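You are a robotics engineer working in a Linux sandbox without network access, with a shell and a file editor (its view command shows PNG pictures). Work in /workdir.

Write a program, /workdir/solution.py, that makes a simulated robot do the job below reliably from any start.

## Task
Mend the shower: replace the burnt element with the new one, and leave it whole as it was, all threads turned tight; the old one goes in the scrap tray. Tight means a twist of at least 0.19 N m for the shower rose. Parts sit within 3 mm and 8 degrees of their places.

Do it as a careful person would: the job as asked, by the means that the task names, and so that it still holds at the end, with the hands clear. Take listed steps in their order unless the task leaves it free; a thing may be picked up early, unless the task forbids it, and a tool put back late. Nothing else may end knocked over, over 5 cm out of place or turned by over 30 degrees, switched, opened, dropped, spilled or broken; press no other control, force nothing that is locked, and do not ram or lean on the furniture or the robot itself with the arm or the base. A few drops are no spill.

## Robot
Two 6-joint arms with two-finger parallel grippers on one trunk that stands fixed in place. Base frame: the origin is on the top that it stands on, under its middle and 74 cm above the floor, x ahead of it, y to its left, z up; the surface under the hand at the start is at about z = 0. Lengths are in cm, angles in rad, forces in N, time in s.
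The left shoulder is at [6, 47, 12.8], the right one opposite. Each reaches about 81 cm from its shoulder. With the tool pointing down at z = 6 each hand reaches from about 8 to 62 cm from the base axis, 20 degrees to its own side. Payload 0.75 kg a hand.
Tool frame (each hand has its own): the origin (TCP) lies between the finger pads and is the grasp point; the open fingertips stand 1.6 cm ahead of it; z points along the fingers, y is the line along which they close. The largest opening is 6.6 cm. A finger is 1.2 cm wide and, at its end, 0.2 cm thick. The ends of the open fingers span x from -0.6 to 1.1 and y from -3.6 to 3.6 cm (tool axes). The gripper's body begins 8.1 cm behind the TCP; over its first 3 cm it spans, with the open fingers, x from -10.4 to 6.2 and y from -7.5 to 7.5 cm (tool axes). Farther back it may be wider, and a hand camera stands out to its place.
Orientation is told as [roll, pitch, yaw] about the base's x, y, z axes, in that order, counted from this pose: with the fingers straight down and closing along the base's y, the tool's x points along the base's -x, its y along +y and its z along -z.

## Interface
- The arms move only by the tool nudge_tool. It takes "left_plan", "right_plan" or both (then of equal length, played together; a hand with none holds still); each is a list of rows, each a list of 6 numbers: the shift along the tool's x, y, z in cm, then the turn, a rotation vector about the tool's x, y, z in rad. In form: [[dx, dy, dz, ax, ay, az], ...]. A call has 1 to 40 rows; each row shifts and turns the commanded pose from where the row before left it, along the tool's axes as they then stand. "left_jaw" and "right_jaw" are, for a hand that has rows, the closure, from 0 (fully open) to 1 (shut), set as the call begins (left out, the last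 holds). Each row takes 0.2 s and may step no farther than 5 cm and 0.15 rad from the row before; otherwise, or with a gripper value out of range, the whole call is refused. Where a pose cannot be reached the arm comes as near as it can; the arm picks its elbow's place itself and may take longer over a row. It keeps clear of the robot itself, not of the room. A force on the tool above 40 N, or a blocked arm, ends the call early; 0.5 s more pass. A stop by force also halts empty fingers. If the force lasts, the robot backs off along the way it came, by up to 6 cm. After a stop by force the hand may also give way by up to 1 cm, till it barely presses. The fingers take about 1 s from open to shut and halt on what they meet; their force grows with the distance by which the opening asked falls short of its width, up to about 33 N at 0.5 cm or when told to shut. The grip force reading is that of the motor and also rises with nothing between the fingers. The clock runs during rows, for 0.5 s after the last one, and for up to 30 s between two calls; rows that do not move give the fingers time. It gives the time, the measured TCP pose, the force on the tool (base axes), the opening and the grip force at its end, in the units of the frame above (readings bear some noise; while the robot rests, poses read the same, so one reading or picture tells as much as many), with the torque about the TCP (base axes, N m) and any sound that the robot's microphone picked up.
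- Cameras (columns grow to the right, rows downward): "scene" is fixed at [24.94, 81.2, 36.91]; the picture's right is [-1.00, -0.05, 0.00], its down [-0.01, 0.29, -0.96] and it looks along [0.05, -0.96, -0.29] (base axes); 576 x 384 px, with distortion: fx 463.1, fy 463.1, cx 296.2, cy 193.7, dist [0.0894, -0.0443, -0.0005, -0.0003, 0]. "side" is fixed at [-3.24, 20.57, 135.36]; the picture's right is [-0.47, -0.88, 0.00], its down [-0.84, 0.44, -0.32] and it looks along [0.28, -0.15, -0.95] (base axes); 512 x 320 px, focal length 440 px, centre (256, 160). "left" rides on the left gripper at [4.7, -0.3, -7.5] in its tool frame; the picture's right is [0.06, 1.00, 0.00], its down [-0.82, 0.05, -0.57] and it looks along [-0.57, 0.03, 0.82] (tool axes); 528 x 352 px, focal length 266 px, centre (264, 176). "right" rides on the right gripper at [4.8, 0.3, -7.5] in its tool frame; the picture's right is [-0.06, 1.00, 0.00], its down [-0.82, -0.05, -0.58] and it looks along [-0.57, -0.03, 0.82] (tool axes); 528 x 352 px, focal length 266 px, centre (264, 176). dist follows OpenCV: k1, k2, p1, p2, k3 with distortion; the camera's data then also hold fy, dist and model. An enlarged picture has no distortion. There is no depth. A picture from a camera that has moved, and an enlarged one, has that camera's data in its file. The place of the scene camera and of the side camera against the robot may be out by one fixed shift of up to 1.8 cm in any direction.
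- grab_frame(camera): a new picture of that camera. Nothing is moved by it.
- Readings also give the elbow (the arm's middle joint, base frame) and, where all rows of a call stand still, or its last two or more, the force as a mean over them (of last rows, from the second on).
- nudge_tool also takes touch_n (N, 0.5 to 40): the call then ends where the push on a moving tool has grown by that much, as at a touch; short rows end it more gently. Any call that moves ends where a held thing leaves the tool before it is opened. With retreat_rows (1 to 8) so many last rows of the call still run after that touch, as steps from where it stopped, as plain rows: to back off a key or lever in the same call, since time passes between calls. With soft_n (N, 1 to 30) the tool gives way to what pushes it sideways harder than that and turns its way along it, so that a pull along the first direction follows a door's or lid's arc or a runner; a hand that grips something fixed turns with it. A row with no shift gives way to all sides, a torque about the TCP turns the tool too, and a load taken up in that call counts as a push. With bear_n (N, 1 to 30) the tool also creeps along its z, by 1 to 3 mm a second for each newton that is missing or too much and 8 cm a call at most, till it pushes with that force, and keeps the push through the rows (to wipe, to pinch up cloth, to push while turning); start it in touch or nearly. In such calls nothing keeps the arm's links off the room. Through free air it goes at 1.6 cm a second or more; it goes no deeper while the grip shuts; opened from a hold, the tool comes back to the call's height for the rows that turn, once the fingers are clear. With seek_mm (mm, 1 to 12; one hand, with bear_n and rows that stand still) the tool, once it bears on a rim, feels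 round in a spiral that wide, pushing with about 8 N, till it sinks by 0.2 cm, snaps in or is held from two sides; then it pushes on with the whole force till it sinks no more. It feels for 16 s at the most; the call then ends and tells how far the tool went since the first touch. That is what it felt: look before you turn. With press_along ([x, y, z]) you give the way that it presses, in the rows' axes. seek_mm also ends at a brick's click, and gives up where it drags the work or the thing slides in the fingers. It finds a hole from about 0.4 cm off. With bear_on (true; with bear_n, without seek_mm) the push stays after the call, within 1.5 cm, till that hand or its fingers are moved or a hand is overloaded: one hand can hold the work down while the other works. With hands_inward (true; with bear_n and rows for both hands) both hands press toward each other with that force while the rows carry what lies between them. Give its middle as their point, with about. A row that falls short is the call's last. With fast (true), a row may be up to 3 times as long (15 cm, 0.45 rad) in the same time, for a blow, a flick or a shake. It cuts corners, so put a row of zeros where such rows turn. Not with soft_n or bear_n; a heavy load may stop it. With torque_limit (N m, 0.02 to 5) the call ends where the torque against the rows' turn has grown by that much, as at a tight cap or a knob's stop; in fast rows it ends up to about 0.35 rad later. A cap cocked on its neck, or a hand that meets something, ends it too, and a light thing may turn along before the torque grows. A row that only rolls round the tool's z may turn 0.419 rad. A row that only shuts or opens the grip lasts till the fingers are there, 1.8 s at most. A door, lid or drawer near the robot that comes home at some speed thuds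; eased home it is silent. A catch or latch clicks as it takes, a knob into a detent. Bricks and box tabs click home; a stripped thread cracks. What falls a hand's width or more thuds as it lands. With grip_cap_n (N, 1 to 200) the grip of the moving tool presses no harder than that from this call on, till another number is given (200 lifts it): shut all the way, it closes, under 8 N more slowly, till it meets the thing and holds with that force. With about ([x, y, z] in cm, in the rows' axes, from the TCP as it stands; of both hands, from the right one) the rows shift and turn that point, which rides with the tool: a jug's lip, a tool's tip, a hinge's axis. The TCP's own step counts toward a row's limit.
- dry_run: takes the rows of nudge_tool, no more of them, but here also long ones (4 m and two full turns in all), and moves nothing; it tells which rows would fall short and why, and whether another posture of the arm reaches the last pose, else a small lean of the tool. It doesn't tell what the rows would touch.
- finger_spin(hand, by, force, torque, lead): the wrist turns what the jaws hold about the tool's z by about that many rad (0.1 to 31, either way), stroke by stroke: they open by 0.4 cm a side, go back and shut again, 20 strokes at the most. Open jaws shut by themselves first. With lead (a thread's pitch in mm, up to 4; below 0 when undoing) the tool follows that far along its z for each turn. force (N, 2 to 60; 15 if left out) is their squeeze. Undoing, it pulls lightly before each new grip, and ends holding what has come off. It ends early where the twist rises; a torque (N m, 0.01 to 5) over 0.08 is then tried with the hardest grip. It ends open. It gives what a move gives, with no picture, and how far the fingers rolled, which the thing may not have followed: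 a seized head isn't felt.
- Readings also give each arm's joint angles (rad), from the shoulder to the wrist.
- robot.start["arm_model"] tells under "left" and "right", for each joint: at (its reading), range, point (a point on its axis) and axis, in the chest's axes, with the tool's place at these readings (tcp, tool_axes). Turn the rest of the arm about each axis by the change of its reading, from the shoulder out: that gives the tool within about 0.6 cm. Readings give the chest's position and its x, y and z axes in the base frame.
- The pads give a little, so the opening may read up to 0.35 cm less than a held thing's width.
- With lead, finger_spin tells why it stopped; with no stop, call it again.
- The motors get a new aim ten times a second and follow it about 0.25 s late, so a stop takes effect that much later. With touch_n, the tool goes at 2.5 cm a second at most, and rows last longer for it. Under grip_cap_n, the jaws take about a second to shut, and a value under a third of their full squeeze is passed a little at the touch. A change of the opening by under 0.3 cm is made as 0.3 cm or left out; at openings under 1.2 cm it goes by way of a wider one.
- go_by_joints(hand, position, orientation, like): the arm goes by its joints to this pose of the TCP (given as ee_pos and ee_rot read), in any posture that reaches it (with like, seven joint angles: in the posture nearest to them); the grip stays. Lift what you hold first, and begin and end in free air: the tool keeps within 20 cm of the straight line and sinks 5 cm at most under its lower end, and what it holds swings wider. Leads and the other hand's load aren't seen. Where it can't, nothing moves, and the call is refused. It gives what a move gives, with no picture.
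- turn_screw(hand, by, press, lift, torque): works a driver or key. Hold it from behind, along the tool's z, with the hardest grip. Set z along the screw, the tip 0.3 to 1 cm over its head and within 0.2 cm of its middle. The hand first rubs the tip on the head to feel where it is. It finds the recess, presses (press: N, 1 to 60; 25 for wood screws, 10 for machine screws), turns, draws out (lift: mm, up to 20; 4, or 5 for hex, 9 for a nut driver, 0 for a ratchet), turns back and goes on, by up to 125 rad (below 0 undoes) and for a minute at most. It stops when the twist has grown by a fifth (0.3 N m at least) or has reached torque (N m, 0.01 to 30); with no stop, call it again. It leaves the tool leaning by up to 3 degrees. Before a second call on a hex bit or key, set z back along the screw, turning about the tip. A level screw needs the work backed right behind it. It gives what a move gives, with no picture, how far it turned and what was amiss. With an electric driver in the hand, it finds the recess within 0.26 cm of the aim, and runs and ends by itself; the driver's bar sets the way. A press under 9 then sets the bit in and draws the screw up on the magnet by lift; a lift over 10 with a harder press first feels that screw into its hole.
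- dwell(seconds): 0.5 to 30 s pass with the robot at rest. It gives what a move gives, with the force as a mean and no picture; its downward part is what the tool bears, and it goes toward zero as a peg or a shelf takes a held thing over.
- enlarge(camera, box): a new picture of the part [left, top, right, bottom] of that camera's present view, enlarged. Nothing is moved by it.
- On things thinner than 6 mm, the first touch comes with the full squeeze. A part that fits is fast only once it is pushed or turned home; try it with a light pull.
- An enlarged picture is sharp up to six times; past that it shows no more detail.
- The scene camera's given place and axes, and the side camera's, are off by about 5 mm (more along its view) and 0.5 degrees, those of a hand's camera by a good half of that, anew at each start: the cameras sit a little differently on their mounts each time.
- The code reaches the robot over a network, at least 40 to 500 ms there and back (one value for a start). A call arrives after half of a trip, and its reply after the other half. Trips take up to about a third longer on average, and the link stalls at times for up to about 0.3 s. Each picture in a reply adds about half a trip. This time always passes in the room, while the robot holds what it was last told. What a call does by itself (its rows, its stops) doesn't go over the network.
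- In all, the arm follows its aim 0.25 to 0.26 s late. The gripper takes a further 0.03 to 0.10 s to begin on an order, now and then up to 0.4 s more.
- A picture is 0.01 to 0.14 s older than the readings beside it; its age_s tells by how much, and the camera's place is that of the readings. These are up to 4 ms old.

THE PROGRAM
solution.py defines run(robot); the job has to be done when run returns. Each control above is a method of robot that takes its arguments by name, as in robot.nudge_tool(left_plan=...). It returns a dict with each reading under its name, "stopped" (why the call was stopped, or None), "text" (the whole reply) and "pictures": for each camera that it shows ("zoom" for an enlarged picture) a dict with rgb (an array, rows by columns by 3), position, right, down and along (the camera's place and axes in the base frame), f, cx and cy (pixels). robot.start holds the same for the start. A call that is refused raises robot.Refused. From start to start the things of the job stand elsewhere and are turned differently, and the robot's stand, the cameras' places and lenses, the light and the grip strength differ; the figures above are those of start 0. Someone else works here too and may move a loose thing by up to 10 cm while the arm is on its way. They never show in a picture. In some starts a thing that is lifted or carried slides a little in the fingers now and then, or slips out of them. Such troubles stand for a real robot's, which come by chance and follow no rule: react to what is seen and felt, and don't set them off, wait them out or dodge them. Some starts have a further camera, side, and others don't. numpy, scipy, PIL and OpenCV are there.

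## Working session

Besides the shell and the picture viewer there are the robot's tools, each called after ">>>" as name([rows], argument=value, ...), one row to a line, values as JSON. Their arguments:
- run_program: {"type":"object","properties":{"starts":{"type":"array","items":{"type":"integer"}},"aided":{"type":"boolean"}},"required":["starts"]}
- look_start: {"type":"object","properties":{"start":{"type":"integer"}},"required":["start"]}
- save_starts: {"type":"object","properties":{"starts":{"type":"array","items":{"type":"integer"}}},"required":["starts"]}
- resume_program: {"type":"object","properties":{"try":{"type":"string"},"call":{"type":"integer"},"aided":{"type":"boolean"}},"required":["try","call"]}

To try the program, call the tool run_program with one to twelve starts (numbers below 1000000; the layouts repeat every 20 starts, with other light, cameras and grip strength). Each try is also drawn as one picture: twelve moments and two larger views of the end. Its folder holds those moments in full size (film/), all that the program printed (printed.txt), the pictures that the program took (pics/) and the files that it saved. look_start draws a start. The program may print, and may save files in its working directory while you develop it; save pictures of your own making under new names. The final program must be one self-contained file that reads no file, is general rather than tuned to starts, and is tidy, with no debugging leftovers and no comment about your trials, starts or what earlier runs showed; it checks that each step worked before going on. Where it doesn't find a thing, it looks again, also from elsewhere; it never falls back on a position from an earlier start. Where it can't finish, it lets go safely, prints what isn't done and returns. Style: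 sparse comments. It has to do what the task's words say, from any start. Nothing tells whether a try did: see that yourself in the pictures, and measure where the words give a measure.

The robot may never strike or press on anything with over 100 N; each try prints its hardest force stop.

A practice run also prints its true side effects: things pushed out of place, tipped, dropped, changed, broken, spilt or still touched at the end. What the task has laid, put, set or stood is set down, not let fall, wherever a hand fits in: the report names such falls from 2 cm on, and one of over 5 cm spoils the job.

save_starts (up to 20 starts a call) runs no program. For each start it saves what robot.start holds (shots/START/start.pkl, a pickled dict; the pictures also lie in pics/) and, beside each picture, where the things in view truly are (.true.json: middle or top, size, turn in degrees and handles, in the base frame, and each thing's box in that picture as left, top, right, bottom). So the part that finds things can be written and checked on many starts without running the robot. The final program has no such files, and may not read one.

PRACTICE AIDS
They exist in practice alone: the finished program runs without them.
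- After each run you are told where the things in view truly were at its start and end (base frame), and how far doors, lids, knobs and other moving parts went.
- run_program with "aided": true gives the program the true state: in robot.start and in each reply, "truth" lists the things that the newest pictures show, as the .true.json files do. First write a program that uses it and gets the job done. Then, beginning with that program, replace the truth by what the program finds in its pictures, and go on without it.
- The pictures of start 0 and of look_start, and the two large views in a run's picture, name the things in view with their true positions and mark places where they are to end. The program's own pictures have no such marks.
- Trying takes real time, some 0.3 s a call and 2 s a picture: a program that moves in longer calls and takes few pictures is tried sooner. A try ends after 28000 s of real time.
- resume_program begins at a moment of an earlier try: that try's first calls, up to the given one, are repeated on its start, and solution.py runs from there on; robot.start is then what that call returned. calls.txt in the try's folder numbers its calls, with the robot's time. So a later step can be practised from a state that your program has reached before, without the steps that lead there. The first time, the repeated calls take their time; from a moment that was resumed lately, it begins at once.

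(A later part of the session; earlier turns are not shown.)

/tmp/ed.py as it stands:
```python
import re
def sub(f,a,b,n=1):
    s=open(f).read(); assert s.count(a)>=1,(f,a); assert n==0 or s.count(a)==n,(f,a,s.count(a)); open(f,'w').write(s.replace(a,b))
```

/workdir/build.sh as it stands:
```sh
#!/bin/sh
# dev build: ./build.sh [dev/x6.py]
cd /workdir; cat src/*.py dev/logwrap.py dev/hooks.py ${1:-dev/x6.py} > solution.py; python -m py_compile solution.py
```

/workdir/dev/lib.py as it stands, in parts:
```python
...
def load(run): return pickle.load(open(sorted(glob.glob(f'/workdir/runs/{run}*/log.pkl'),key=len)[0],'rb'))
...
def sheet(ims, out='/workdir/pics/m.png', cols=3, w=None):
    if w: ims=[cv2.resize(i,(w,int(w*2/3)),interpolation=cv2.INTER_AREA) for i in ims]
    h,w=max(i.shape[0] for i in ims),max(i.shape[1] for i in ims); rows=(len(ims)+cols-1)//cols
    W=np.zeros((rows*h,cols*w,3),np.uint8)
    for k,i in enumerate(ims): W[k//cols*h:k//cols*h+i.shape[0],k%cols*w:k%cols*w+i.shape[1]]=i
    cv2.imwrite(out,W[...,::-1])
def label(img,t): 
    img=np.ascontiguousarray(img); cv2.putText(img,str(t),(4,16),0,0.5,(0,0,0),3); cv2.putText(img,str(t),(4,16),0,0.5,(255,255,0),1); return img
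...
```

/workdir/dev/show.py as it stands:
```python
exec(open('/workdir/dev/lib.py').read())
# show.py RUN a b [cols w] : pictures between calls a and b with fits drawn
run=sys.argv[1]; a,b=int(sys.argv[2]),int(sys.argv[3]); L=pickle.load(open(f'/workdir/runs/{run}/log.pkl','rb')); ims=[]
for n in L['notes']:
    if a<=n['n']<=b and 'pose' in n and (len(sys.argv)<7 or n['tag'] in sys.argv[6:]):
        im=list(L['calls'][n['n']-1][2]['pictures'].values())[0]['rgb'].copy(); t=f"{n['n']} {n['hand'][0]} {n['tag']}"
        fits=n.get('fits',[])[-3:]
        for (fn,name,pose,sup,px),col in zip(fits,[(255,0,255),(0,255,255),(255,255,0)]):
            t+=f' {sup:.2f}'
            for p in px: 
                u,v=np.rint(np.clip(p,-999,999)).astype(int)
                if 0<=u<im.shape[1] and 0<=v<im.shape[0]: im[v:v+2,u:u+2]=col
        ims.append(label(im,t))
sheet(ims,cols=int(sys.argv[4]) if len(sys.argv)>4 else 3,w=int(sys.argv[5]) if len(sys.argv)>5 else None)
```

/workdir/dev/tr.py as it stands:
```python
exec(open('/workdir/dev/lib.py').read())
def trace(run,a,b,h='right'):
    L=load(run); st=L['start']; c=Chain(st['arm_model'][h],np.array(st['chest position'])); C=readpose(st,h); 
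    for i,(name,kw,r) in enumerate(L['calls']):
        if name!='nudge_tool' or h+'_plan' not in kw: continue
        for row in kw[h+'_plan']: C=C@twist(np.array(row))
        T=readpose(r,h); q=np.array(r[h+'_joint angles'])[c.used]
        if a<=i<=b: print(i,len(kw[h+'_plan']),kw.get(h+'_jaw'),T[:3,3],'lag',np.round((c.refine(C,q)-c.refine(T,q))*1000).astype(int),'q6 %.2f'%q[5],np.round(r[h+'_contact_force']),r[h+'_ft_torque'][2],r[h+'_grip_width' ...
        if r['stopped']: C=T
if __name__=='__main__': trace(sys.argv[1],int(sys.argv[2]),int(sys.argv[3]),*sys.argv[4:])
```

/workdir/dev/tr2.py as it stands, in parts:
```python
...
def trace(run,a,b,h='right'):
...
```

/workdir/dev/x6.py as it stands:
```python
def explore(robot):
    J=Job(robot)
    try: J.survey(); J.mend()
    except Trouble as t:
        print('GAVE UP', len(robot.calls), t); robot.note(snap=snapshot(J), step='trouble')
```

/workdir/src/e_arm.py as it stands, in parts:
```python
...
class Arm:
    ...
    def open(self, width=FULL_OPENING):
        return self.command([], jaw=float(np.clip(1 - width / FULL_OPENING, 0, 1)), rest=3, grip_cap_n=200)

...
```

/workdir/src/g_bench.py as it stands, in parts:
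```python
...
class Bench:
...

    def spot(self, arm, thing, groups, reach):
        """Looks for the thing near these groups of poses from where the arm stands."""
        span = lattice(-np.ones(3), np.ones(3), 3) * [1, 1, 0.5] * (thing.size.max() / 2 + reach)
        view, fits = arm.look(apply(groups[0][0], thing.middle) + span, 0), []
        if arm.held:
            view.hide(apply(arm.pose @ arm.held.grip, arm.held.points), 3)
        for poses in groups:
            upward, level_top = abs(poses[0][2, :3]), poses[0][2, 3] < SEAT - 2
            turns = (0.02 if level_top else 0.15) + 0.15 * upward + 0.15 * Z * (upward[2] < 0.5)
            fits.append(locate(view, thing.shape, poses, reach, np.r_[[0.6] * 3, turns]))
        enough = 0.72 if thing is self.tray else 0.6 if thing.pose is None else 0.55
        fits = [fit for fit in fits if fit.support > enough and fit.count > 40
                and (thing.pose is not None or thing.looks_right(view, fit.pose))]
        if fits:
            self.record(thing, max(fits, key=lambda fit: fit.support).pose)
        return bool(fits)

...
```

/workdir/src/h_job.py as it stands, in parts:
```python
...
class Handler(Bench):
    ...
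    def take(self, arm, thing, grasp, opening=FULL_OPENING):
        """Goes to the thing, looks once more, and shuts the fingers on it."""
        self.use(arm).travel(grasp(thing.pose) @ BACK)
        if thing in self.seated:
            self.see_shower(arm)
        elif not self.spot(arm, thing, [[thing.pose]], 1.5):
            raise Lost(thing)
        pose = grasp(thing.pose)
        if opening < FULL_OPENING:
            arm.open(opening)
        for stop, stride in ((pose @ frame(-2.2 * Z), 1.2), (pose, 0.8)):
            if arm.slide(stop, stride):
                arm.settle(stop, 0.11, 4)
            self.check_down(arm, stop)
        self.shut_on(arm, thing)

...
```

View /workdir/pics/m.png

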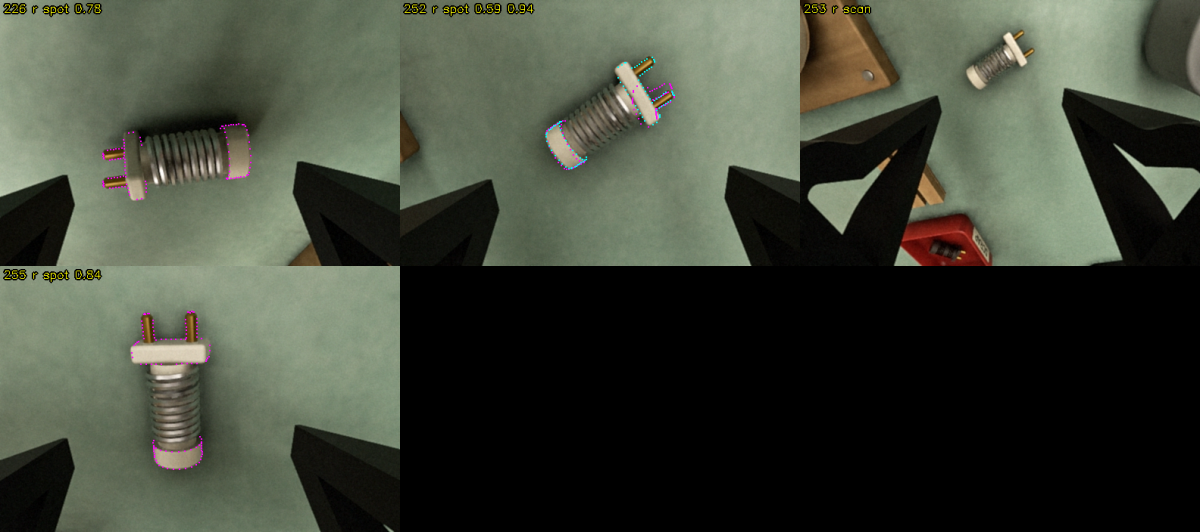

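```bash
cd /workdir && python - <<'E'
import glob,re,collections
S=collections.defaultdict(list)
for f in sorted(glob.glob('runs/0[23]*/trace.txt')):
    if int(f[5:8])<28: continue
    lines=open(f).read().split('\n')
    for i,l in enumerate(lines):
        m=re.match(r'(\d+) spot (.*) sup ([\d.]+) n (\d+) at .* off (.*)',l)
        if m:
            same=[float(re.search(r'sup ([\d.]+)',x).group(1)) for x in lines[max(0,i-4):i+5] if x.startswith(m.group(1)+' spot')]
            if float(m.group(3))<max(same): continue
            nxt=next((x for x in lines[i+1:] if not x.startswith(m.group(1)+' spot')),'')
            kind='inspect ok' if '< inspect 1' in nxt else 'confirm' if m.group(5).strip() and 'inspect' not in lines[i-1] else 'inspect no'
            S[m.group(2),kind].append(float(m.group(3)))
for k in sorted(S):
    v=sorted(S[k]); print(k,len(v),v[:8],'...',v[-8:])
E
./build.sh
```

```text
('burnt element', 'confirm') 1 [0.71] ... [0.71]
('cup', 'confirm') 31 [0.19, 0.91, 0.92, 0.93, 0.95, 0.95, 0.95, 0.95] ... [0.99, 0.99, 1.0, 1.0, 1.0, 1.0, 1.0, 1.0]
('cup', 'inspect ok') 1 [0.92] ... [0.92]
('new element', 'confirm') 75 [0.36, 0.37, 0.46, 0.7, 0.74, 0.75, 0.76, 0.76] ... [0.89, 0.92, 0.92, 0.92, 0.92, 0.92, 0.93, 0.94]
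('new element', 'inspect no') 258 [0.08, 0.08, 0.08, 0.11, 0.15, 0.15, 0.18, 0.21] ... [0.64, 0.73, 0.74, 0.76, 0.8, 0.83, 0.84, 0.84]
('new element', 'inspect ok') 74 [0.61, 0.61, 0.65, 0.72, 0.75, 0.78, 0.79, 0.79] ... [0.96, 0.96, 0.96, 0.96, 0.96, 0.97, 0.97, 0.97]
('rose', 'confirm') 42 [0.07, 0.39, 0.52, 0.55, 0.56, 0.56, 0.56, 0.57] ... [0.85, 0.86, 0.86, 0.87, 0.88, 0.9, 0.91, 0.93]
('rose', 'inspect no') 6 [0.36, 0.39, 0.42, 0.42, 0.45, 0.45] ... [0.36, 0.39, 0.42, 0.42, 0.45, 0.45]
('rose', 'inspect ok') 12 [0.77, 0.79, 0.81, 0.81, 0.82, 0.82, 0.83, 0.83] ... [0.82, 0.82, 0.83, 0.83, 0.84, 0.84, 0.88, 0.9]
('scrap tray', 'inspect no') 22 [0.09, 0.12, 0.2, 0.29, 0.29, 0.42, 0.43, 0.44] ... [0.86, 0.87, 0.88, 0.9, 0.91, 0.93, 0.93, 0.94]
('scrap tray', 'inspect ok') 96 [0.6, 0.61, 0.61, 0.69, 0.79, 0.82, 0.84, 0.85] ... [0.98, 0.98, 0.98, 0.98, 0.98, 0.98, 0.99, 0.99]
```

```bash
cd /workdir && python - <<'E'
exec(open('/tmp/ed.py').read())
sub('src/g_bench.py',"""        enough = 0.72 if thing is self.tray else 0.6 if thing.pose is None else 0.55
""","")
sub('src/g_bench.py',"def spot(self, arm, thing, groups, reach):","def spot(self, arm, thing, groups, reach, enough=0.7):")
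sub('src/h_job.py',"self.spot(arm, thing, [[thing.pose]], 1.5)","self.spot(arm, thing, [[thing.pose]], 1.5, 0.55)")
E
./build.sh
```

```text
(no output)
```

>>> run_program(starts=[35,200,201,202,203,204,205,206,207,208,209,210], aided=true)

```text
start 35: the program ran to its end; ended at 722 s after 442 calls; force stops 0; side effects: none; picture: runs/033_start35/film.png
truly, at the start (base frame, cm): new element middle [48.3, 6.3, 1.0], turned -73.0 degrees; shower rose middle [36.5, -15.0, 11.1], turned -90.0 degrees; shower scrap top [36.5, 18.0, 0.4], turned -90.0 degrees; slotted block middle [35.0, 2.0, 0.8], turned -90.0 degrees; scrap tray middle [36.5, 18.0, 1.5], turned -90.0 degrees; shower leaflet middle [64.8, -13.6, 13.3], turned -85.0 degrees
truly, at the end (base frame, cm): new element middle [36.5, -15.0, 10.5], turned 89.0 degrees; shower rose middle [36.5, -15.0, 11.1], turned 53.0 degrees; burnt element middle [36.3, 19.0, 1.4], turned -137.0 degrees; shower scrap top [36.5, 18.0, 0.4], turned -90.0 degrees; scrap tray middle [36.5, 18.0, 1.5], turned -90.0 degrees; slotted block middle [35.0, 2.0, 0.8], turned -90.0 degrees
rose off [-0.006 -0.017  0.002  0.    -0.001  0.   ] 0.9122807017543859 0.8421052631578947
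real 601 s

start 200: the program ran to its end; ended at 648 s after 422 calls; force stops 0; side effects: none; picture: runs/033_start200/film.png
truly, at the start (base frame, cm): new element middle [22.0, -1.0, 1.0], turned 143.0 degrees; shower rose middle [36.5, -10.0, 11.1], turned -90.0 degrees; shower scrap top [36.5, 23.0, 0.4], turned -90.0 degrees; slotted block middle [35.0, 7.0, 0.8], turned -90.0 degrees; scrap tray middle [36.5, 23.0, 1.5], turned -90.0 degrees; shower leaflet middle [62.1, -23.1, 13.3], turned -100.0 degrees
truly, at the end (base frame, cm): new element middle [36.5, -10.0, 10.5], turned 89.0 degrees; heating cup middle [36.5, -10.0, 10.7], turned -95.0 degrees; shower rose middle [36.5, -10.0, 11.1], turned 87.0 degrees; burnt element middle [36.7, 23.7, 1.4], turned -130.0 degrees; shower scrap top [36.5, 23.0, 0.4], turned -90.0 degrees; scrap tray middle [36.5, 23.0, 1.5], turned -90.0 degrees; slotted block middle [35.0, 7.0, 0.8], turned -90.0 degrees; shower leaflet middle [62.1, -23.1, 13.3], turned -100.0 degrees
trouble: lost the new element 192
rose off [-0.     0.003  0.053  0.009 -0.006  0.   ] 0.8909090909090909 0.8092105263157895
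real 554 s

start 201: the program ran to its end; ended at 909 s after 590 calls; force stops 1, the hardest at 40 N; side effects: none; picture: runs/033_start201/film.png
truly, at the start (base frame, cm): new element middle [33.7, 2.2, 1.0], turned -113.0 degrees; shower rose middle [26.5, -10.0, 11.1], turned -90.0 degrees; shower scrap top [26.5, 23.0, 0.4], turned -90.0 degrees; slotted block middle [25.0, 7.0, 0.8], turned -90.0 degrees; scrap tray middle [26.5, 23.0, 1.5], turned -90.0 degrees; shower leaflet middle [53.6, -1.3, 13.3], turned -81.0 degrees
truly, at the end (base frame, cm): new element middle [26.5, -10.0, 10.5], turned 89.0 degrees; shower rose middle [26.5, -10.0, 11.1], turned 137.0 degrees; burnt element middle [26.4, 22.7, 1.6], turned 135.0 degrees; shower scrap top [26.5, 23.0, 0.4], turned -90.0 degrees; scrap tray middle [26.5, 23.0, 1.5], turned -90.0 degrees; slotted block middle [25.0, 7.0, 0.8], turned -90.0 degrees
trouble: lost the cup 272
trouble: lost the cup 299
trouble: the cup did not snap home 395
rose off [-0.022 -0.009  0.037  0.005 -0.003 -0.   ] 0.847457627118644 0.8235294117647058
real 765 s

start 202: the program ran to its end; ended at 694 s after 413 calls; force stops 0; side effects: none; picture: runs/033_start202/film.png
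truly, at the start (base frame, cm): new element middle [21.1, -10.2, 1.0], turned 51.0 degrees; shower rose middle [36.5, -15.0, 11.1], turned -90.0 degrees; shower scrap top [36.5, 18.0, 0.4], turned -90.0 degrees; slotted block middle [35.0, 2.0, 0.8], turned -90.0 degrees; scrap tray middle [36.5, 18.0, 1.5], turned -90.0 degrees; shower leaflet middle [65.7, -21.7, 13.3], turned -88.0 degrees
truly, at the end (base frame, cm): new element middle [36.5, -15.0, 10.5], turned 87.0 degrees; shower rose middle [36.5, -15.0, 11.1], turned 86.0 degrees; burnt element middle [36.8, 17.6, 1.6], turned 137.0 degrees; shower scrap top [36.5, 18.0, 0.4], turned -90.0 degrees; scrap tray middle [36.5, 18.0, 1.5], turned -90.0 degrees; slotted block middle [35.0, 2.0, 0.8], turned -90.0 degrees
rose off [ 0.006 -0.022  0.059  0.01  -0.013  0.   ] 0.9074074074074074 0.7581699346405228
real 598 s

start 203: the program ran to its end; ended at 625 s after 406 calls; force stops 0; side effects: none; picture: runs/033_start203/film.png
truly, at the start (base frame, cm): new element middle [19.6, 2.2, 1.0], turned -38.0 degrees; shower rose middle [36.5, -5.0, 11.1], turned -90.0 degrees; shower scrap top [36.5, 28.0, 0.4], turned -90.0 degrees; slotted block middle [35.0, 12.0, 0.8], turned -90.0 degrees; scrap tray middle [36.5, 28.0, 1.5], turned -90.0 degrees; shower leaflet middle [64.4, 1.3, 13.3], turned -99.0 degrees
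truly, at the end (base frame, cm): new element middle [36.5, -5.0, 10.5], turned 89.0 degrees; shower rose middle [36.5, -5.0, 11.1], turned 90.0 degrees; burnt element middle [36.4, 29.2, 1.4], turned -132.0 degrees; shower scrap top [36.5, 28.0, 0.4], turned -90.0 degrees; scrap tray middle [36.5, 28.0, 1.5], turned -90.0 degrees; slotted block middle [35.0, 12.0, 0.8], turned -90.0 degrees
rose off [-0.018 -0.014  0.035  0.003 -0.003 -0.   ] 0.95 0.8223684210526315
real 541 s

start 204: the program ran to its end; ended at 641 s after 413 calls; force stops 0; side effects: none; picture: runs/033_start204/film.png
truly, at the start (base frame, cm): new element middle [29.3, -6.2, 1.0], turned 88.0 degrees; shower rose middle [36.5, -15.0, 11.1], turned -90.0 degrees; shower scrap top [36.5, 18.0, 0.4], turned -90.0 degrees; slotted block middle [35.0, 2.0, 0.8], turned -90.0 degrees; scrap tray middle [36.5, 18.0, 1.5], turned -90.0 degrees; shower leaflet middle [63.3, -10.7, 13.3], turned -95.0 degrees
truly, at the end (base frame, cm): new element middle [36.5, -15.0, 10.5], turned 91.0 degrees; shower rose middle [36.5, -15.0, 11.1], turned 94.0 degrees; burnt element middle [37.4, 18.6, 1.4], turned -136.0 degrees; shower scrap top [36.5, 18.0, 0.4], turned -90.0 degrees; scrap tray middle [36.5, 18.0, 1.5], turned -90.0 degrees; slotted block middle [35.0, 2.0, 0.8], turned -90.0 degrees
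rose off [ 0.001 -0.009  0.029  0.004 -0.006  0.   ] 0.896551724137931 0.7516339869281046
real 551 s

start 205: the program ran to its end; ended at 884 s after 487 calls; force stops 0; side effects: none; picture: runs/033_start205/film.png
truly, at the start (base frame, cm): new element middle [37.8, 3.8, 1.0], turned 161.0 degrees; shower rose middle [26.5, -15.0, 11.1], turned -90.0 degrees; shower scrap top [26.5, 18.0, 0.4], turned -90.0 degrees; shower leaflet middle [55.6, -11.2, 13.3], turned -86.0 degrees; slotted block middle [25.0, 2.0, 0.8], turned -90.0 degrees; scrap tray middle [26.5, 18.0, 1.5], turned -90.0 degrees
truly, at the end (base frame, cm): new element middle [26.5, -15.0, 10.5], turned 90.0 degrees; shower rose middle [26.5, -15.0, 11.1], turned 89.0 degrees; burnt element middle [26.2, 18.2, 1.6], turned 126.0 degrees; shower scrap top [26.5, 18.0, 0.4], turned -90.0 degrees; scrap tray middle [26.5, 18.0, 1.5], turned -90.0 degrees; slotted block middle [25.0, 2.0, 0.8], turned -90.0 degrees; shower leaflet middle [55.6, -11.2, 13.3], turned -86.0 degrees
rose off [-0.015  0.001  0.054  0.01  -0.003  0.   ] 0.9322033898305084 0.7960526315789473
real 726 s

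start 206: the program ran to its end; ended at 722 s after 449 calls; force stops 0; side effects: none; picture: runs/033_start206/film.png
truly, at the start (base frame, cm): new element middle [20.6, -7.5, 1.0], turned 35.0 degrees; shower rose middle [36.5, -15.0, 11.1], turned -90.0 degrees; shower scrap top [36.5, 18.0, 0.4], turned -90.0 degrees; shower leaflet middle [61.2, -24.0, 13.3], turned -103.0 degrees; slotted block middle [35.0, 2.0, 0.8], turned -90.0 degrees; scrap tray middle [36.5, 18.0, 1.5], turned -90.0 degrees
truly, at the end (base frame, cm): new element middle [36.5, -15.0, 10.5], turned 88.0 degrees; shower rose middle [36.5, -15.0, 11.1], turned -47.0 degrees; burnt element middle [37.1, 18.2, 1.4], turned -133.0 degrees; shower scrap top [36.5, 18.0, 0.4], turned -90.0 degrees; scrap tray middle [36.5, 18.0, 1.5], turned -90.0 degrees; shower leaflet middle [61.2, -24.0, 13.3], turned -103.0 degrees; slotted block middle [35.0, 2.0, 0.8], turned -90.0 degrees
rose off [ 0.003 -0.017  0.075  0.009 -0.011 -0.   ] 0.8545454545454545 0.7973856209150327
real 608 s

start 207: the program ran to its end; ended at 804 s after 399 calls; force stops 0; side effects: none; picture: runs/033_start207/film.png
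truly, at the start (base frame, cm): new element middle [42.3, 4.9, 1.0], turned -92.0 degrees; shower rose middle [36.5, -15.0, 11.1], turned -90.0 degrees; shower scrap top [36.5, 18.0, 0.4], turned -90.0 degrees; slotted block middle [35.0, 2.0, 0.8], turned -90.0 degrees; scrap tray middle [36.5, 18.0, 1.5], turned -90.0 degrees; shower leaflet middle [62.0, -11.8, 13.3], turned -95.0 degrees
truly, at the end (base frame, cm): new element middle [36.5, -15.0, 10.5], turned 90.0 degrees; shower rose middle [36.5, -15.0, 11.1], turned -139.0 degrees; burnt element middle [36.9, 18.6, 1.4], turned -134.0 degrees; shower scrap top [36.5, 18.0, 0.4], turned -90.0 degrees; scrap tray middle [36.5, 18.0, 1.5], turned -90.0 degrees; slotted block middle [35.0, 2.0, 0.8], turned -90.0 degrees; shower leaflet middle [62.0, -11.8, 13.3], turned -95.0 degrees
rose off [ 0.01  -0.02   0.065  0.006 -0.011 -0.   ] 0.9464285714285714 0.7828947368421053
real 654 s

start 208: the program ran to its end; ended at 1588 s after 1045 calls; force stops 0; side effects: none; picture: runs/033_start208/film.png
truly, at the start (base frame, cm): new element middle [45.8, 1.1, 1.0], turned 77.0 degrees; shower rose middle [36.5, -15.0, 11.1], turned -90.0 degrees; shower scrap top [36.5, 18.0, 0.4], turned -90.0 degrees; slotted block middle [35.0, 2.0, 0.8], turned -90.0 degrees; scrap tray middle [36.5, 18.0, 1.5], turned -90.0 degrees; shower leaflet middle [63.3, -21.2, 13.3], turned -95.0 degrees
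truly, at the end (base frame, cm): new element middle [53.6, 4.6, 1.0], turned 72.0 degrees; shower rose middle [36.8, -36.2, 3.6], turned -89.0 degrees; burnt element middle [36.1, 18.0, 1.6], turned 139.0 degrees; shower scrap top [36.5, 18.0, 0.4], turned -90.0 degrees; slotted block middle [35.0, 2.0, 0.8], turned -90.0 degrees; shower leaflet middle [63.3, -21.2, 13.3], turned -95.0 degrees; scrap tray middle [36.5, 18.0, 1.5], turned -90.0 degrees
trouble: the new element was not found 279
trouble: the new element was not found 365
trouble: the new element was not found 447
trouble: the new element was not found 529
trouble: the new element was not found 611
trouble: the new element was not found 697
trouble: the new element was not found 783
trouble: the new element was not found 867
trouble: the new element was not found 955
trouble: the new element was not found 1045
GAVE UP 1045 the new element was not found
real 1288 s

start 209: the program ran to its end; ended at 816 s after 422 calls; force stops 0; side effects: none; picture: runs/033_start209/film.png
truly, at the start (base frame, cm): new element middle [35.0, -5.0, 1.0], turned 99.0 degrees; shower rose middle [36.5, -15.0, 11.1], turned -90.0 degrees; shower scrap top [36.5, 18.0, 0.4], turned -90.0 degrees; slotted block middle [35.0, 2.0, 0.8], turned -90.0 degrees; shower leaflet middle [62.8, -19.8, 13.3], turned -86.0 degrees; scrap tray middle [36.5, 18.0, 1.5], turned -90.0 degrees
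truly, at the end (base frame, cm): new element middle [36.5, -15.0, 10.5], turned 88.0 degrees; shower rose middle [36.5, -15.0, 11.1], turned 44.0 degrees; burnt element middle [36.7, 19.3, 1.4], turned -142.0 degrees; shower scrap top [36.5, 18.0, 0.4], turned -90.0 degrees; scrap tray middle [36.5, 18.0, 1.5], turned -90.0 degrees; slotted block middle [35.0, 2.0, 0.8], turned -90.0 degrees; shower leaflet middle [62.8, -19.8, 13.3], turned -86.0 degrees
rose off [-0.006 -0.006  0.066  0.007 -0.008 -0.   ] 0.8909090909090909 0.7631578947368421
real 663 s

start 210: the program ran to its end; ended at 850 s after 419 calls; force stops 0; side effects: none; picture: runs/033_start210/film.png
truly, at the start (base frame, cm): new element middle [16.1, -8.9, 1.0], turned 127.0 degrees; shower rose middle [31.5, -10.0, 11.1], turned -90.0 degrees; shower scrap top [31.5, 23.0, 0.4], turned -90.0 degrees; slotted block middle [30.0, 7.0, 0.8], turned -90.0 degrees; scrap tray middle [31.5, 23.0, 1.5], turned -90.0 degrees; shower leaflet middle [56.6, -14.6, 13.3], turned -98.0 degrees
truly, at the end (base frame, cm): new element middle [31.5, -10.0, 10.5], turned 90.0 degrees; shower rose middle [31.5, -10.0, 11.1], turned -179.0 degrees; burnt element middle [32.4, 23.5, 1.4], turned -134.0 degrees; shower scrap top [31.5, 23.0, 0.4], turned -90.0 degrees; scrap tray middle [31.5, 23.0, 1.5], turned -90.0 degrees; slotted block middle [30.0, 7.0, 0.8], turned -90.0 degrees; shower leaflet middle [56.6, -14.6, 13.3], turned -98.0 degrees
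rose off [-0.015 -0.002  0.055  0.008 -0.005 -0.   ] 0.8983050847457628 0.8092105263157895
real 669 s
```

```bash
cd /workdir
grep -v "see_shower\|> check_grip\|< check_grip\|> measure" runs/033_start201/trace.txt | awk '$1>=240 && $1<=460' | cut -c1-190
```

```text
242 check_grip new element sup 0.82 n 91 at [27.17 -9.75  9.89] off [ 0.007  0.006 -0.009 -0.008  0.006 -0.014]
243 < measure [ 0.129  0.058  1.118 -0.01   0.003 -0.013] 
249 check_grip new element sup 0.78 n 91 at [27.28 -9.69  9.89] off [ 0.161  0.018 -0.081  0.002  0.007  0.003]
250 < measure [0.222 0.097 1.115 0.01  0.012 0.008] 
253 check_grip new element sup 0.80 n 92 at [27.1  -9.74  9.94] off [-0.005  0.     0.003  0.001  0.001  0.003]
254 < measure [0.046 0.084 1.144 0.002 0.    0.005] 
257 check_grip new element sup 0.50 n 92 at [27.19 -9.73  9.07] off [0.039 0.013 0.042 0.001 0.012 0.006]
257 check_grip new element sup 0.49 n 87 at [27.49 -9.78  9.01] off 
258 < measure [ 0.123  0.056  0.244 -0.    -0.002 -0.002] 
259 > force right  
261 !! right  snap [11.6  5.8  8.4] 1.78
261 < force 1.0 
263 check_grip new element sup 0.47 n 93 at [27.12 -9.88  8.79] off [ 0.04  -0.006  0.014 -0.     0.012 -0.007]
263 check_grip new element sup 0.49 n 88 at [27.18 -9.87  8.85] off 
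264 < measure [ 0.019 -0.063 -0.019  0.003  0.007 -0.01 ] 
264 > let_go right 
270 > put_cup_back
270 > stand_up cup
270 > take right cup 
272 spot cup sup 0.17 n 104 at [ 17.23 -23.81   0.56] off [ 1.521  0.536  0.59  -0.006  0.001  0.005]
272 > free_hands
272 > regain cup
272 > find cup
272 > inspect cup  
274 spot cup sup 0.03 n 101 at [ 15.72 -24.3   -0.12] off [ 0.003  0.075 -0.122  0.     0.001  0.001]
274 spot cup sup 0.41 n 91 at [ 21.   -19.91   4.  ] off 
276 spot cup sup 0.39 n 104 at [ 18.68 -22.35   2.66] off [ 2.958  2.03   2.66  -0.004 -0.    -0.   ]
276 spot cup sup 0.44 n 98 at [ 21.19 -20.76   4.65] off 
276 < inspect 0.0 
276 > sweep 
293 > inspect cup  
295 spot cup sup 0.30 n 100 at [25.4   4.36  0.39] off [-0.358  0.088  0.394 -0.001  0.024  0.   ]
295 spot cup sup 0.71 n 78 at [25.44  2.58  2.02] off 
296 < inspect 1.0 
296 > put_cup_back
296 > stand_up cup
296 > pick_lying right cup 
296 > relay cup right 
296 > take right cup  
299 spot cup sup 0.53 n 98 at [25.39  3.33  1.97] off [-0.049  0.749 -0.048 -0.001 -0.004 -0.004]
299 > free_hands
299 > regain cup
299 > find cup
299 > inspect cup  
302 spot cup sup 0.37 n 101 at [25.4   5.78 -0.15] off [-0.032 -0.032 -0.154 -0.001 -0.007  0.001]
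302 spot cup sup 0.65 n 88 at [25.39  2.77  2.22] off 
304 spot cup sup 0.38 n 104 at [25.83  6.65 -0.46] off [ 0.397  0.846 -0.464  0.001 -0.031  0.001]
304 spot cup sup 0.67 n 91 at [25.47  3.46  2.17] off 
304 < inspect 0.0 
304 > sweep 
321 > inspect cup  
323 spot cup sup 0.67 n 103 at [ 19.96 -21.81   0.41] off [ 0.31   1.952  0.407 -0.017  0.008  0.096]
323 spot cup sup 0.36 n 89 at [ 21.01 -18.7    2.36] off 
325 spot cup sup 0.99 n 104 at [ 20.18 -21.74  -0.19] off [ 0.529  2.026 -0.188 -0.001 -0.003 -0.   ]
325 spot cup sup 0.34 n 91 at [ 22.41 -20.75   3.65] off 
326 < inspect 1.0 
326 > put_cup_back
326 > stand_up cup
326 > take right cup 
328 spot cup sup 0.97 n 103 at [ 20.05 -21.68   0.02] off [-0.131  0.055  0.208  0.004 -0.    -0.034]
339 check_grip cup sup 0.92 n 60 at [ 20.03 -21.56   3.11] off [ 0.004  0.045  0.024 -0.001  0.006  0.   ]
339 > fit right    
339 > enter right    
342 check_grip cup sup 0.70 n 61 at [26.91 -9.81 14.4 ] off [-0.006 -0.047 -0.288 -0.001 -0.01   0.   ]
343 < measure [-0.109 -0.021  6.766 -0.004 -0.01   0.006] 
347 check_grip cup sup 0.78 n 63 at [27.02 -9.87 11.43] off [-0.007  0.022  0.027  0.027 -0.002 -0.   ]
348 < measure [-0.05  -0.048  3.803  0.027  0.     0.002] 
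351 check_grip cup sup 0.76 n 62 at [27.22 -9.66  9.49] off [ 0.037  0.057 -0.244 -0.007  0.018  0.   ]
352 < measure [ 0.164  0.138  1.886 -0.004  0.017  0.002] 
360 check_grip cup sup 0.75 n 63 at [27.03 -9.81  9.04] off [ 0.001  0.006  0.006  0.003  0.001 -0.   ]
361 < measure [-0.021 -0.009  1.414  0.001  0.002  0.   ] 
364 check_grip cup sup 0.73 n 62 at [27.04 -9.82  8.06] off [-0.003 -0.001 -0.003 -0.     0.    -0.   ]
365 < measure [-0.018 -0.017  0.471 -0.     0.    -0.   ] 
367 > force right  
376 !! right stopped in row 3 (right hand): the force on the tool passed its limit at 40 N (the readings are from after the  [-2.  -1.2  0.2] 3.96
386 < force 0.0 
388 check_grip cup sup 0.71 n 68 at [27.1  -9.72  7.77] off [ 0.153  0.391  0.029  0.064 -0.01   0.001]
389 < measure [ 0.062  0.068  0.174  0.045 -0.025  0.015] 
389 > let_go right 
395 > free_hands
395 > take_cup_off
395 > take right cup 
406 > pull_out right 
406 > pull right 
409 < pull 1.0 
418 check_grip cup sup 0.97 n 59 at [27.13 -9.88 14.94] off [ 0.042 -0.052  0.088 -0.004 -0.01   0.   ]
418 > park right
418 > set_down right 
420 check_grip cup sup 0.93 n 59 at [ 27.49 -43.82   2.75] off [ 0.013  0.031 -0.057 -0.003  0.002 -0.   ]
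424 > let_go right 
430 > put_cup_back
430 > stand_up cup
430 > take right cup 
432 spot cup sup 0.96 n 103 at [ 27.29 -43.97  -0.  ] off [-0.048  0.019  0.072 -0.    -0.001  0.062]
445 check_grip cup sup 0.93 n 60 at [ 27.53 -44.05   3.2 ] off [-0.018 -0.079 -0.104 -0.007 -0.    -0.   ]
445 > fit right    
445 > enter right    
448 check_grip cup sup 0.85 n 60 at [27.09 -9.65 14.99] off [-0.009 -0.029  0.045  0.002 -0.002  0.   ]
449 < measure [ 0.028  0.166  7.355  0.003 -0.006  0.002] 
454 check_grip cup sup 0.88 n 60 at [26.89 -9.83 11.39] off [-0.022 -0.014  0.031  0.001 -0.001 -0.   ]
455 < measure [-0.178 -0.026  3.781 -0.002  0.006  0.005] 
458 check_grip cup sup 0.90 n 60 at [26.98 -9.89  9.62] off [ 0.001 -0.003  0.01   0.    -0.002 -0.   ]
459 < measure [-0.083 -0.076  1.993 -0.     0.003  0.   ] 
```

```bash
cd /workdir && grep -n "sweep\|> find" runs/033_start208/trace.txt | head -8; python dev/show.py 033_start208 195 235 3 420 scan
```

```text
11:25 > sweep
49:135 > find scrap tray
76:182 > find new element
111:203 > sweep 
238:279 > find new element
257:292 > sweep 
380:365 > find new element
395:376 > sweep 
```

View /workdir/pics/m.png

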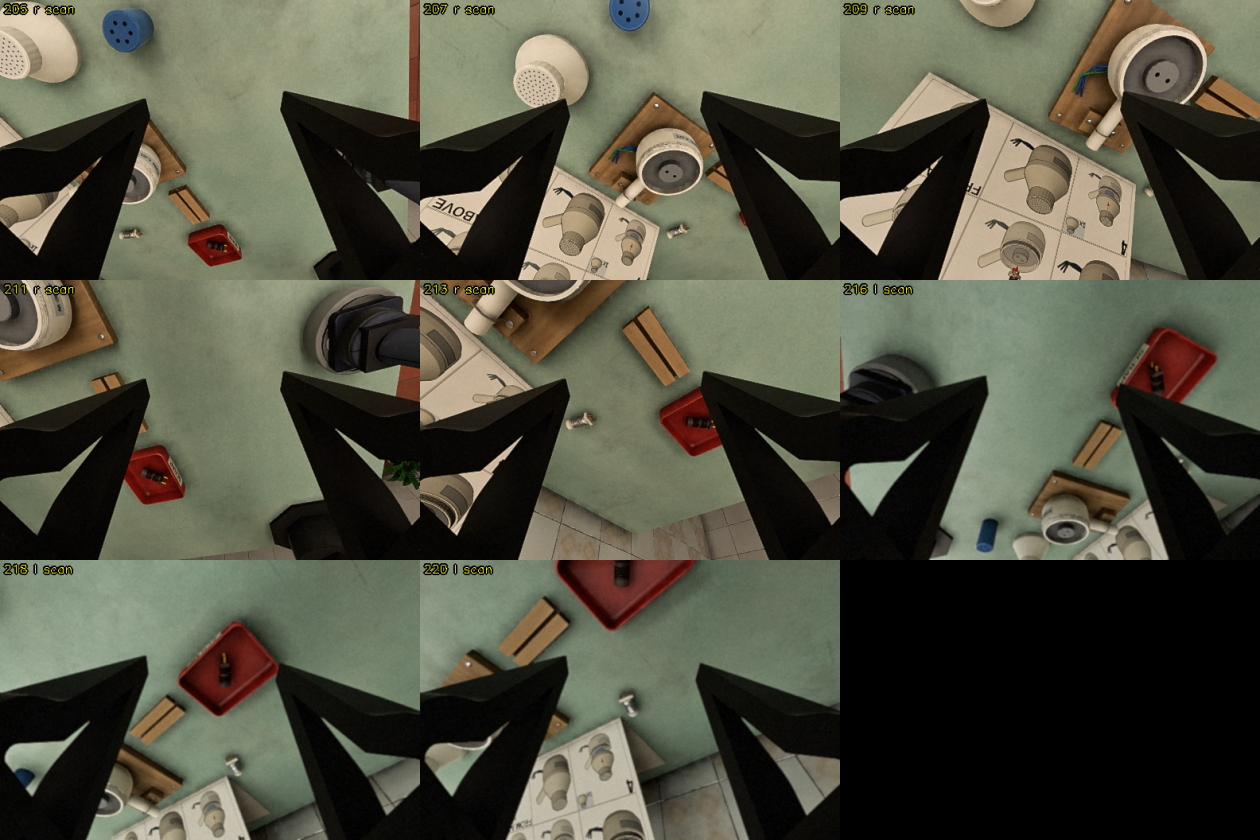

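```bash
cd /workdir && python dev/tr.py 033_start201 360 394 | cut -c1-200; python dev/tr.py 033_start201 462 482 | cut -c1-200; python - <<'E'
exec(open('/workdir/dev/lib.py').read())
L=load('033_start201'); ims=[]
for n in L['notes']:
    if 'pose' in n and n['n'] in (274,276,295,342,352,364,365,388,389):
        im=list(L['calls'][n['n']-1][2]['pictures'].values())[0]['rgb'].copy()
        for (fn,name,pose,sup,px),col in zip(n.get('fits',[]),[(255,0,255),(0,255,255)]):
            for p in px:
                u,v=np.rint(np.clip(p,-999,999)).astype(int)
                if 0<=u<im.shape[1] and 0<=v<im.shape[0]: im[v:v+2,u:u+2]=col
        ims.append(label(im,n['n']))
sheet(ims,w=440)
E
```

```text
361 3 None [ 26.81 -10.56  13.71] lag [ 5 10  9 -6 -6 12] q6 0.04 [2. 2. 7.] -0.04 3.96  
362 3 None [ 26.82 -10.56  13.11] lag [ 6 11  4 -2  2 11] q6 0.05 [ 0. -2.  4.] 0.03 3.96  
365 3 None [ 26.84 -10.5   12.73] lag [ 4  5 11  1 -5  5] q6 0.05 [1. 2. 6.] 0.03 3.96  
366 3 None [ 26.83 -10.52  12.68] lag [ 2  5 12  5 -7  1] q6 0.05 [3. 2. 6.] 0.0 3.96  
367 4 None [ 26.82 -10.52  12.59] lag [ 2 12 13  0 10 10] q6 0.04 [-0.  2.  8.] 0.05 3.96  
368 4 None [ 26.83 -10.54  12.58] lag [ 1 16 18  1 12  2] q6 0.04 [ 3.  5. 10.] 0.03 3.96  
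369 4 None [ 26.83 -10.54  12.57] lag [ 2 21 20 -5 18 13] q6 0.04 [ 7. 15. 16.] 0.03 3.96  
370 4 None [ 26.82 -10.58  12.51] lag [-1 25 24  2 22  5] q6 0.04 [ 5.  9. 13.] 0.0 3.96  
371 3 None [ 26.82 -10.58  12.51] lag [-1 30 28 -1 26  5] q6 0.04 [ 8. 17. 21.] 0.01 3.96  
372 3 None [ 26.83 -10.59  12.51] lag [-1 34 32 -3 30  6] q6 0.04 [11. 21. 24.] 0.06 3.96  
373 3 None [ 26.83 -10.59  12.51] lag [-1 39 36 -4 34  7] q6 0.04 [ 7. 15. 20.] 0.06 3.96  
374 3 None [ 26.83 -10.61  12.49] lag [-1 43 39 -5 39  7] q6 0.04 [13. 26. 28.] 0.08 3.96  
375 3 None [ 26.8  -10.6   12.53] lag [-2 50 42 -5 44  7] q6 0.04 [-2. -1.  0.] 0.04 3.96  stopped in row 3 (right hand): the force on the tool passed its limit at 40 N (the readings are from after th
376 2 None [ 26.81 -10.61  12.56] lag [  2 -16  -5  -3  -4   3] q6 0.04 [-2. -3. -8.] -0.01 3.96  
377 3 None [ 26.82 -10.64  12.58] lag [ 0 10  8  0 11 -2] q6 0.04 [1. 0. 4.] 0.02 3.96  
378 3 None [ 26.79 -10.67  12.56] lag [-1 18 17 -1 16 -2] q6 0.04 [2. 5. 7.] -0.01 3.96  
379 3 None [ 26.79 -10.69  12.54] lag [ 0 27 24 -3 25 -2] q6 0.04 [ 5. 11. 15.] 0.02 3.96  
380 3 None [ 26.78 -10.72  12.52] lag [ 0 37 30 -4 34  0] q6 0.04 [ 9. 18. 21.] 0.06 3.96  
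381 3 None [ 26.78 -10.73  12.52] lag [-2 45 40 -1 39 -1] q6 0.04 [11. 24. 26.] 0.1 3.96  
382 6 None [ 26.74 -10.72  12.59] lag [  0 -13  -8  -2   1  -1] q6 0.04 [-2. -3. -8.] 0.02 3.96  
383 3 None [ 26.7  -10.82  12.53] lag [-2 21 17  1 20 -5] q6 0.05 [ 9. 16. 16.] -0.01 3.96  
384 3 None [ 26.71 -10.85  12.52] lag [-3 43 35  2 39 -7] q6 0.05 [ 8. 19. 20.] 0.08 3.96  
385 5 None [ 26.67 -10.81  12.56] lag [  0 -15  -6  -2  -1   1] q6 0.05 [-2. -3. -8.] 0.02 3.96  
386 2 None [ 26.68 -10.78  12.61] lag [  0 -15  -4  -1  -2   0] q6 0.05 [-2. -3. -7.] 0.02 3.96  
389 3 0.17272727272727273 [ 26.67 -10.76  12.71] lag [ -1 -14  -3  -1  -3  -1] q6 0.05 [-1. -2. -7.] -0.03 5.46  
390 3 None [ 26.61 -10.98  14.12] lag [  2 -26  -7  -2   3   4] q6 0.05 [ -1.   2. -10.] 0.02 5.46  
391 3 None [ 26.46 -11.29  15.19] lag [  5 -27  -6   0   2   5] q6 0.05 [ 2.  0. -9.] -0.01 5.46  
392 3 None [ 26.03 -11.49  16.29] lag [  3 -25  -8   1   5  -2] q6 0.06 [  1.   1. -10.] 0.05 5.46  
393 3 None [ 25.83 -11.87  17.3 ] lag [ -1 -24  -9   0   6   1] q6 0.05 [ 0.  0. -9.] 0.0 5.46  
394 3 0.0 [ 25.83 -11.88  17.42] lag [ -2 -22  -8   3   5  -2] q6 0.05 [  0.   1. -10.] -0.03 6.56  
462 3 None [ 27.07 -10.44  13.48] lag [ 2  7 -5 -2 -5  1] q6 0.15 [ -6. -13.  -5.] 0.04 3.96  
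463 3 None [ 26.95 -10.33  13.45] lag [ 6  7  7 -5 -8  7] q6 0.14 [2. 1. 5.] 0.03 3.96  
466 3 None [ 27.09 -10.36  13.24] lag [  5 -25   9  -1  -7   5] q6 0.15 [10. 16.  0.] 0.02 3.96  
467 3 None [ 27.01 -10.45  13.23] lag [  1 -25   4   6   4   0] q6 0.15 [11. 16. -1.] 0.02 3.96  
468 3 None [ 26.87 -10.41  13.28] lag [ -2 -24 -10   3   7   3] q6 0.14 [ 3.  6. -7.] -0.02 3.96  
469 3 None [ 27.03 -10.44  13.47] lag [ -1 -22  -8   1   3   0] q6 0.15 [-2. -2. -9.] 0.01 3.96  
472 3 None [ 27.03 -10.5   13.29] lag [  1 -22   8   0  -9   1] q6 0.15 [ 8. 14.  2.] 0.0 3.96  
473 3 None [ 26.97 -10.39  13.04] lag [ 3  9  4 -1 -5 -2] q6 0.15 [-0. -1.  6.] 0.01 3.96  
474 3 None [ 27.01 -10.4   12.68] lag [ 2 12  3  2 -2 -5] q6 0.15 [1. 0. 7.] -0.02 3.96  
477 3 None [ 27.01 -10.4   12.32] lag [ 0 12  4  3 -1  1] q6 0.15 [1. 0. 8.] -0.04 3.96  
478 3 None [ 27.03 -10.39  12.11] lag [-1 13 -5  5  3  0] q6 0.15 [-3. -4.  5.] 0.05 3.96  
479 5 None [ 27.06 -10.41  12.08] lag [ 1 16 14  1  6  4] q6 0.14 [ 5.  9. 15.] 0.05 3.96  
480 4 None [ 27.07 -10.42  12.08] lag [ 1 22 17 -1 13  4] q6 0.14 [ 3.  6. 17.] 0.01 3.96  
481 4 None [ 27.06 -10.45  12.07] lag [ 1 26 21 -3 15  6] q6 0.14 [ 3.  6. 18.] 0.05 3.96  
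482 4 None [ 27.06 -10.48  11.95] lag [ 0 30 22 -1 23  3] q6 0.14 [ 8. 13. 19.] 0.09 3.96 snap 
```

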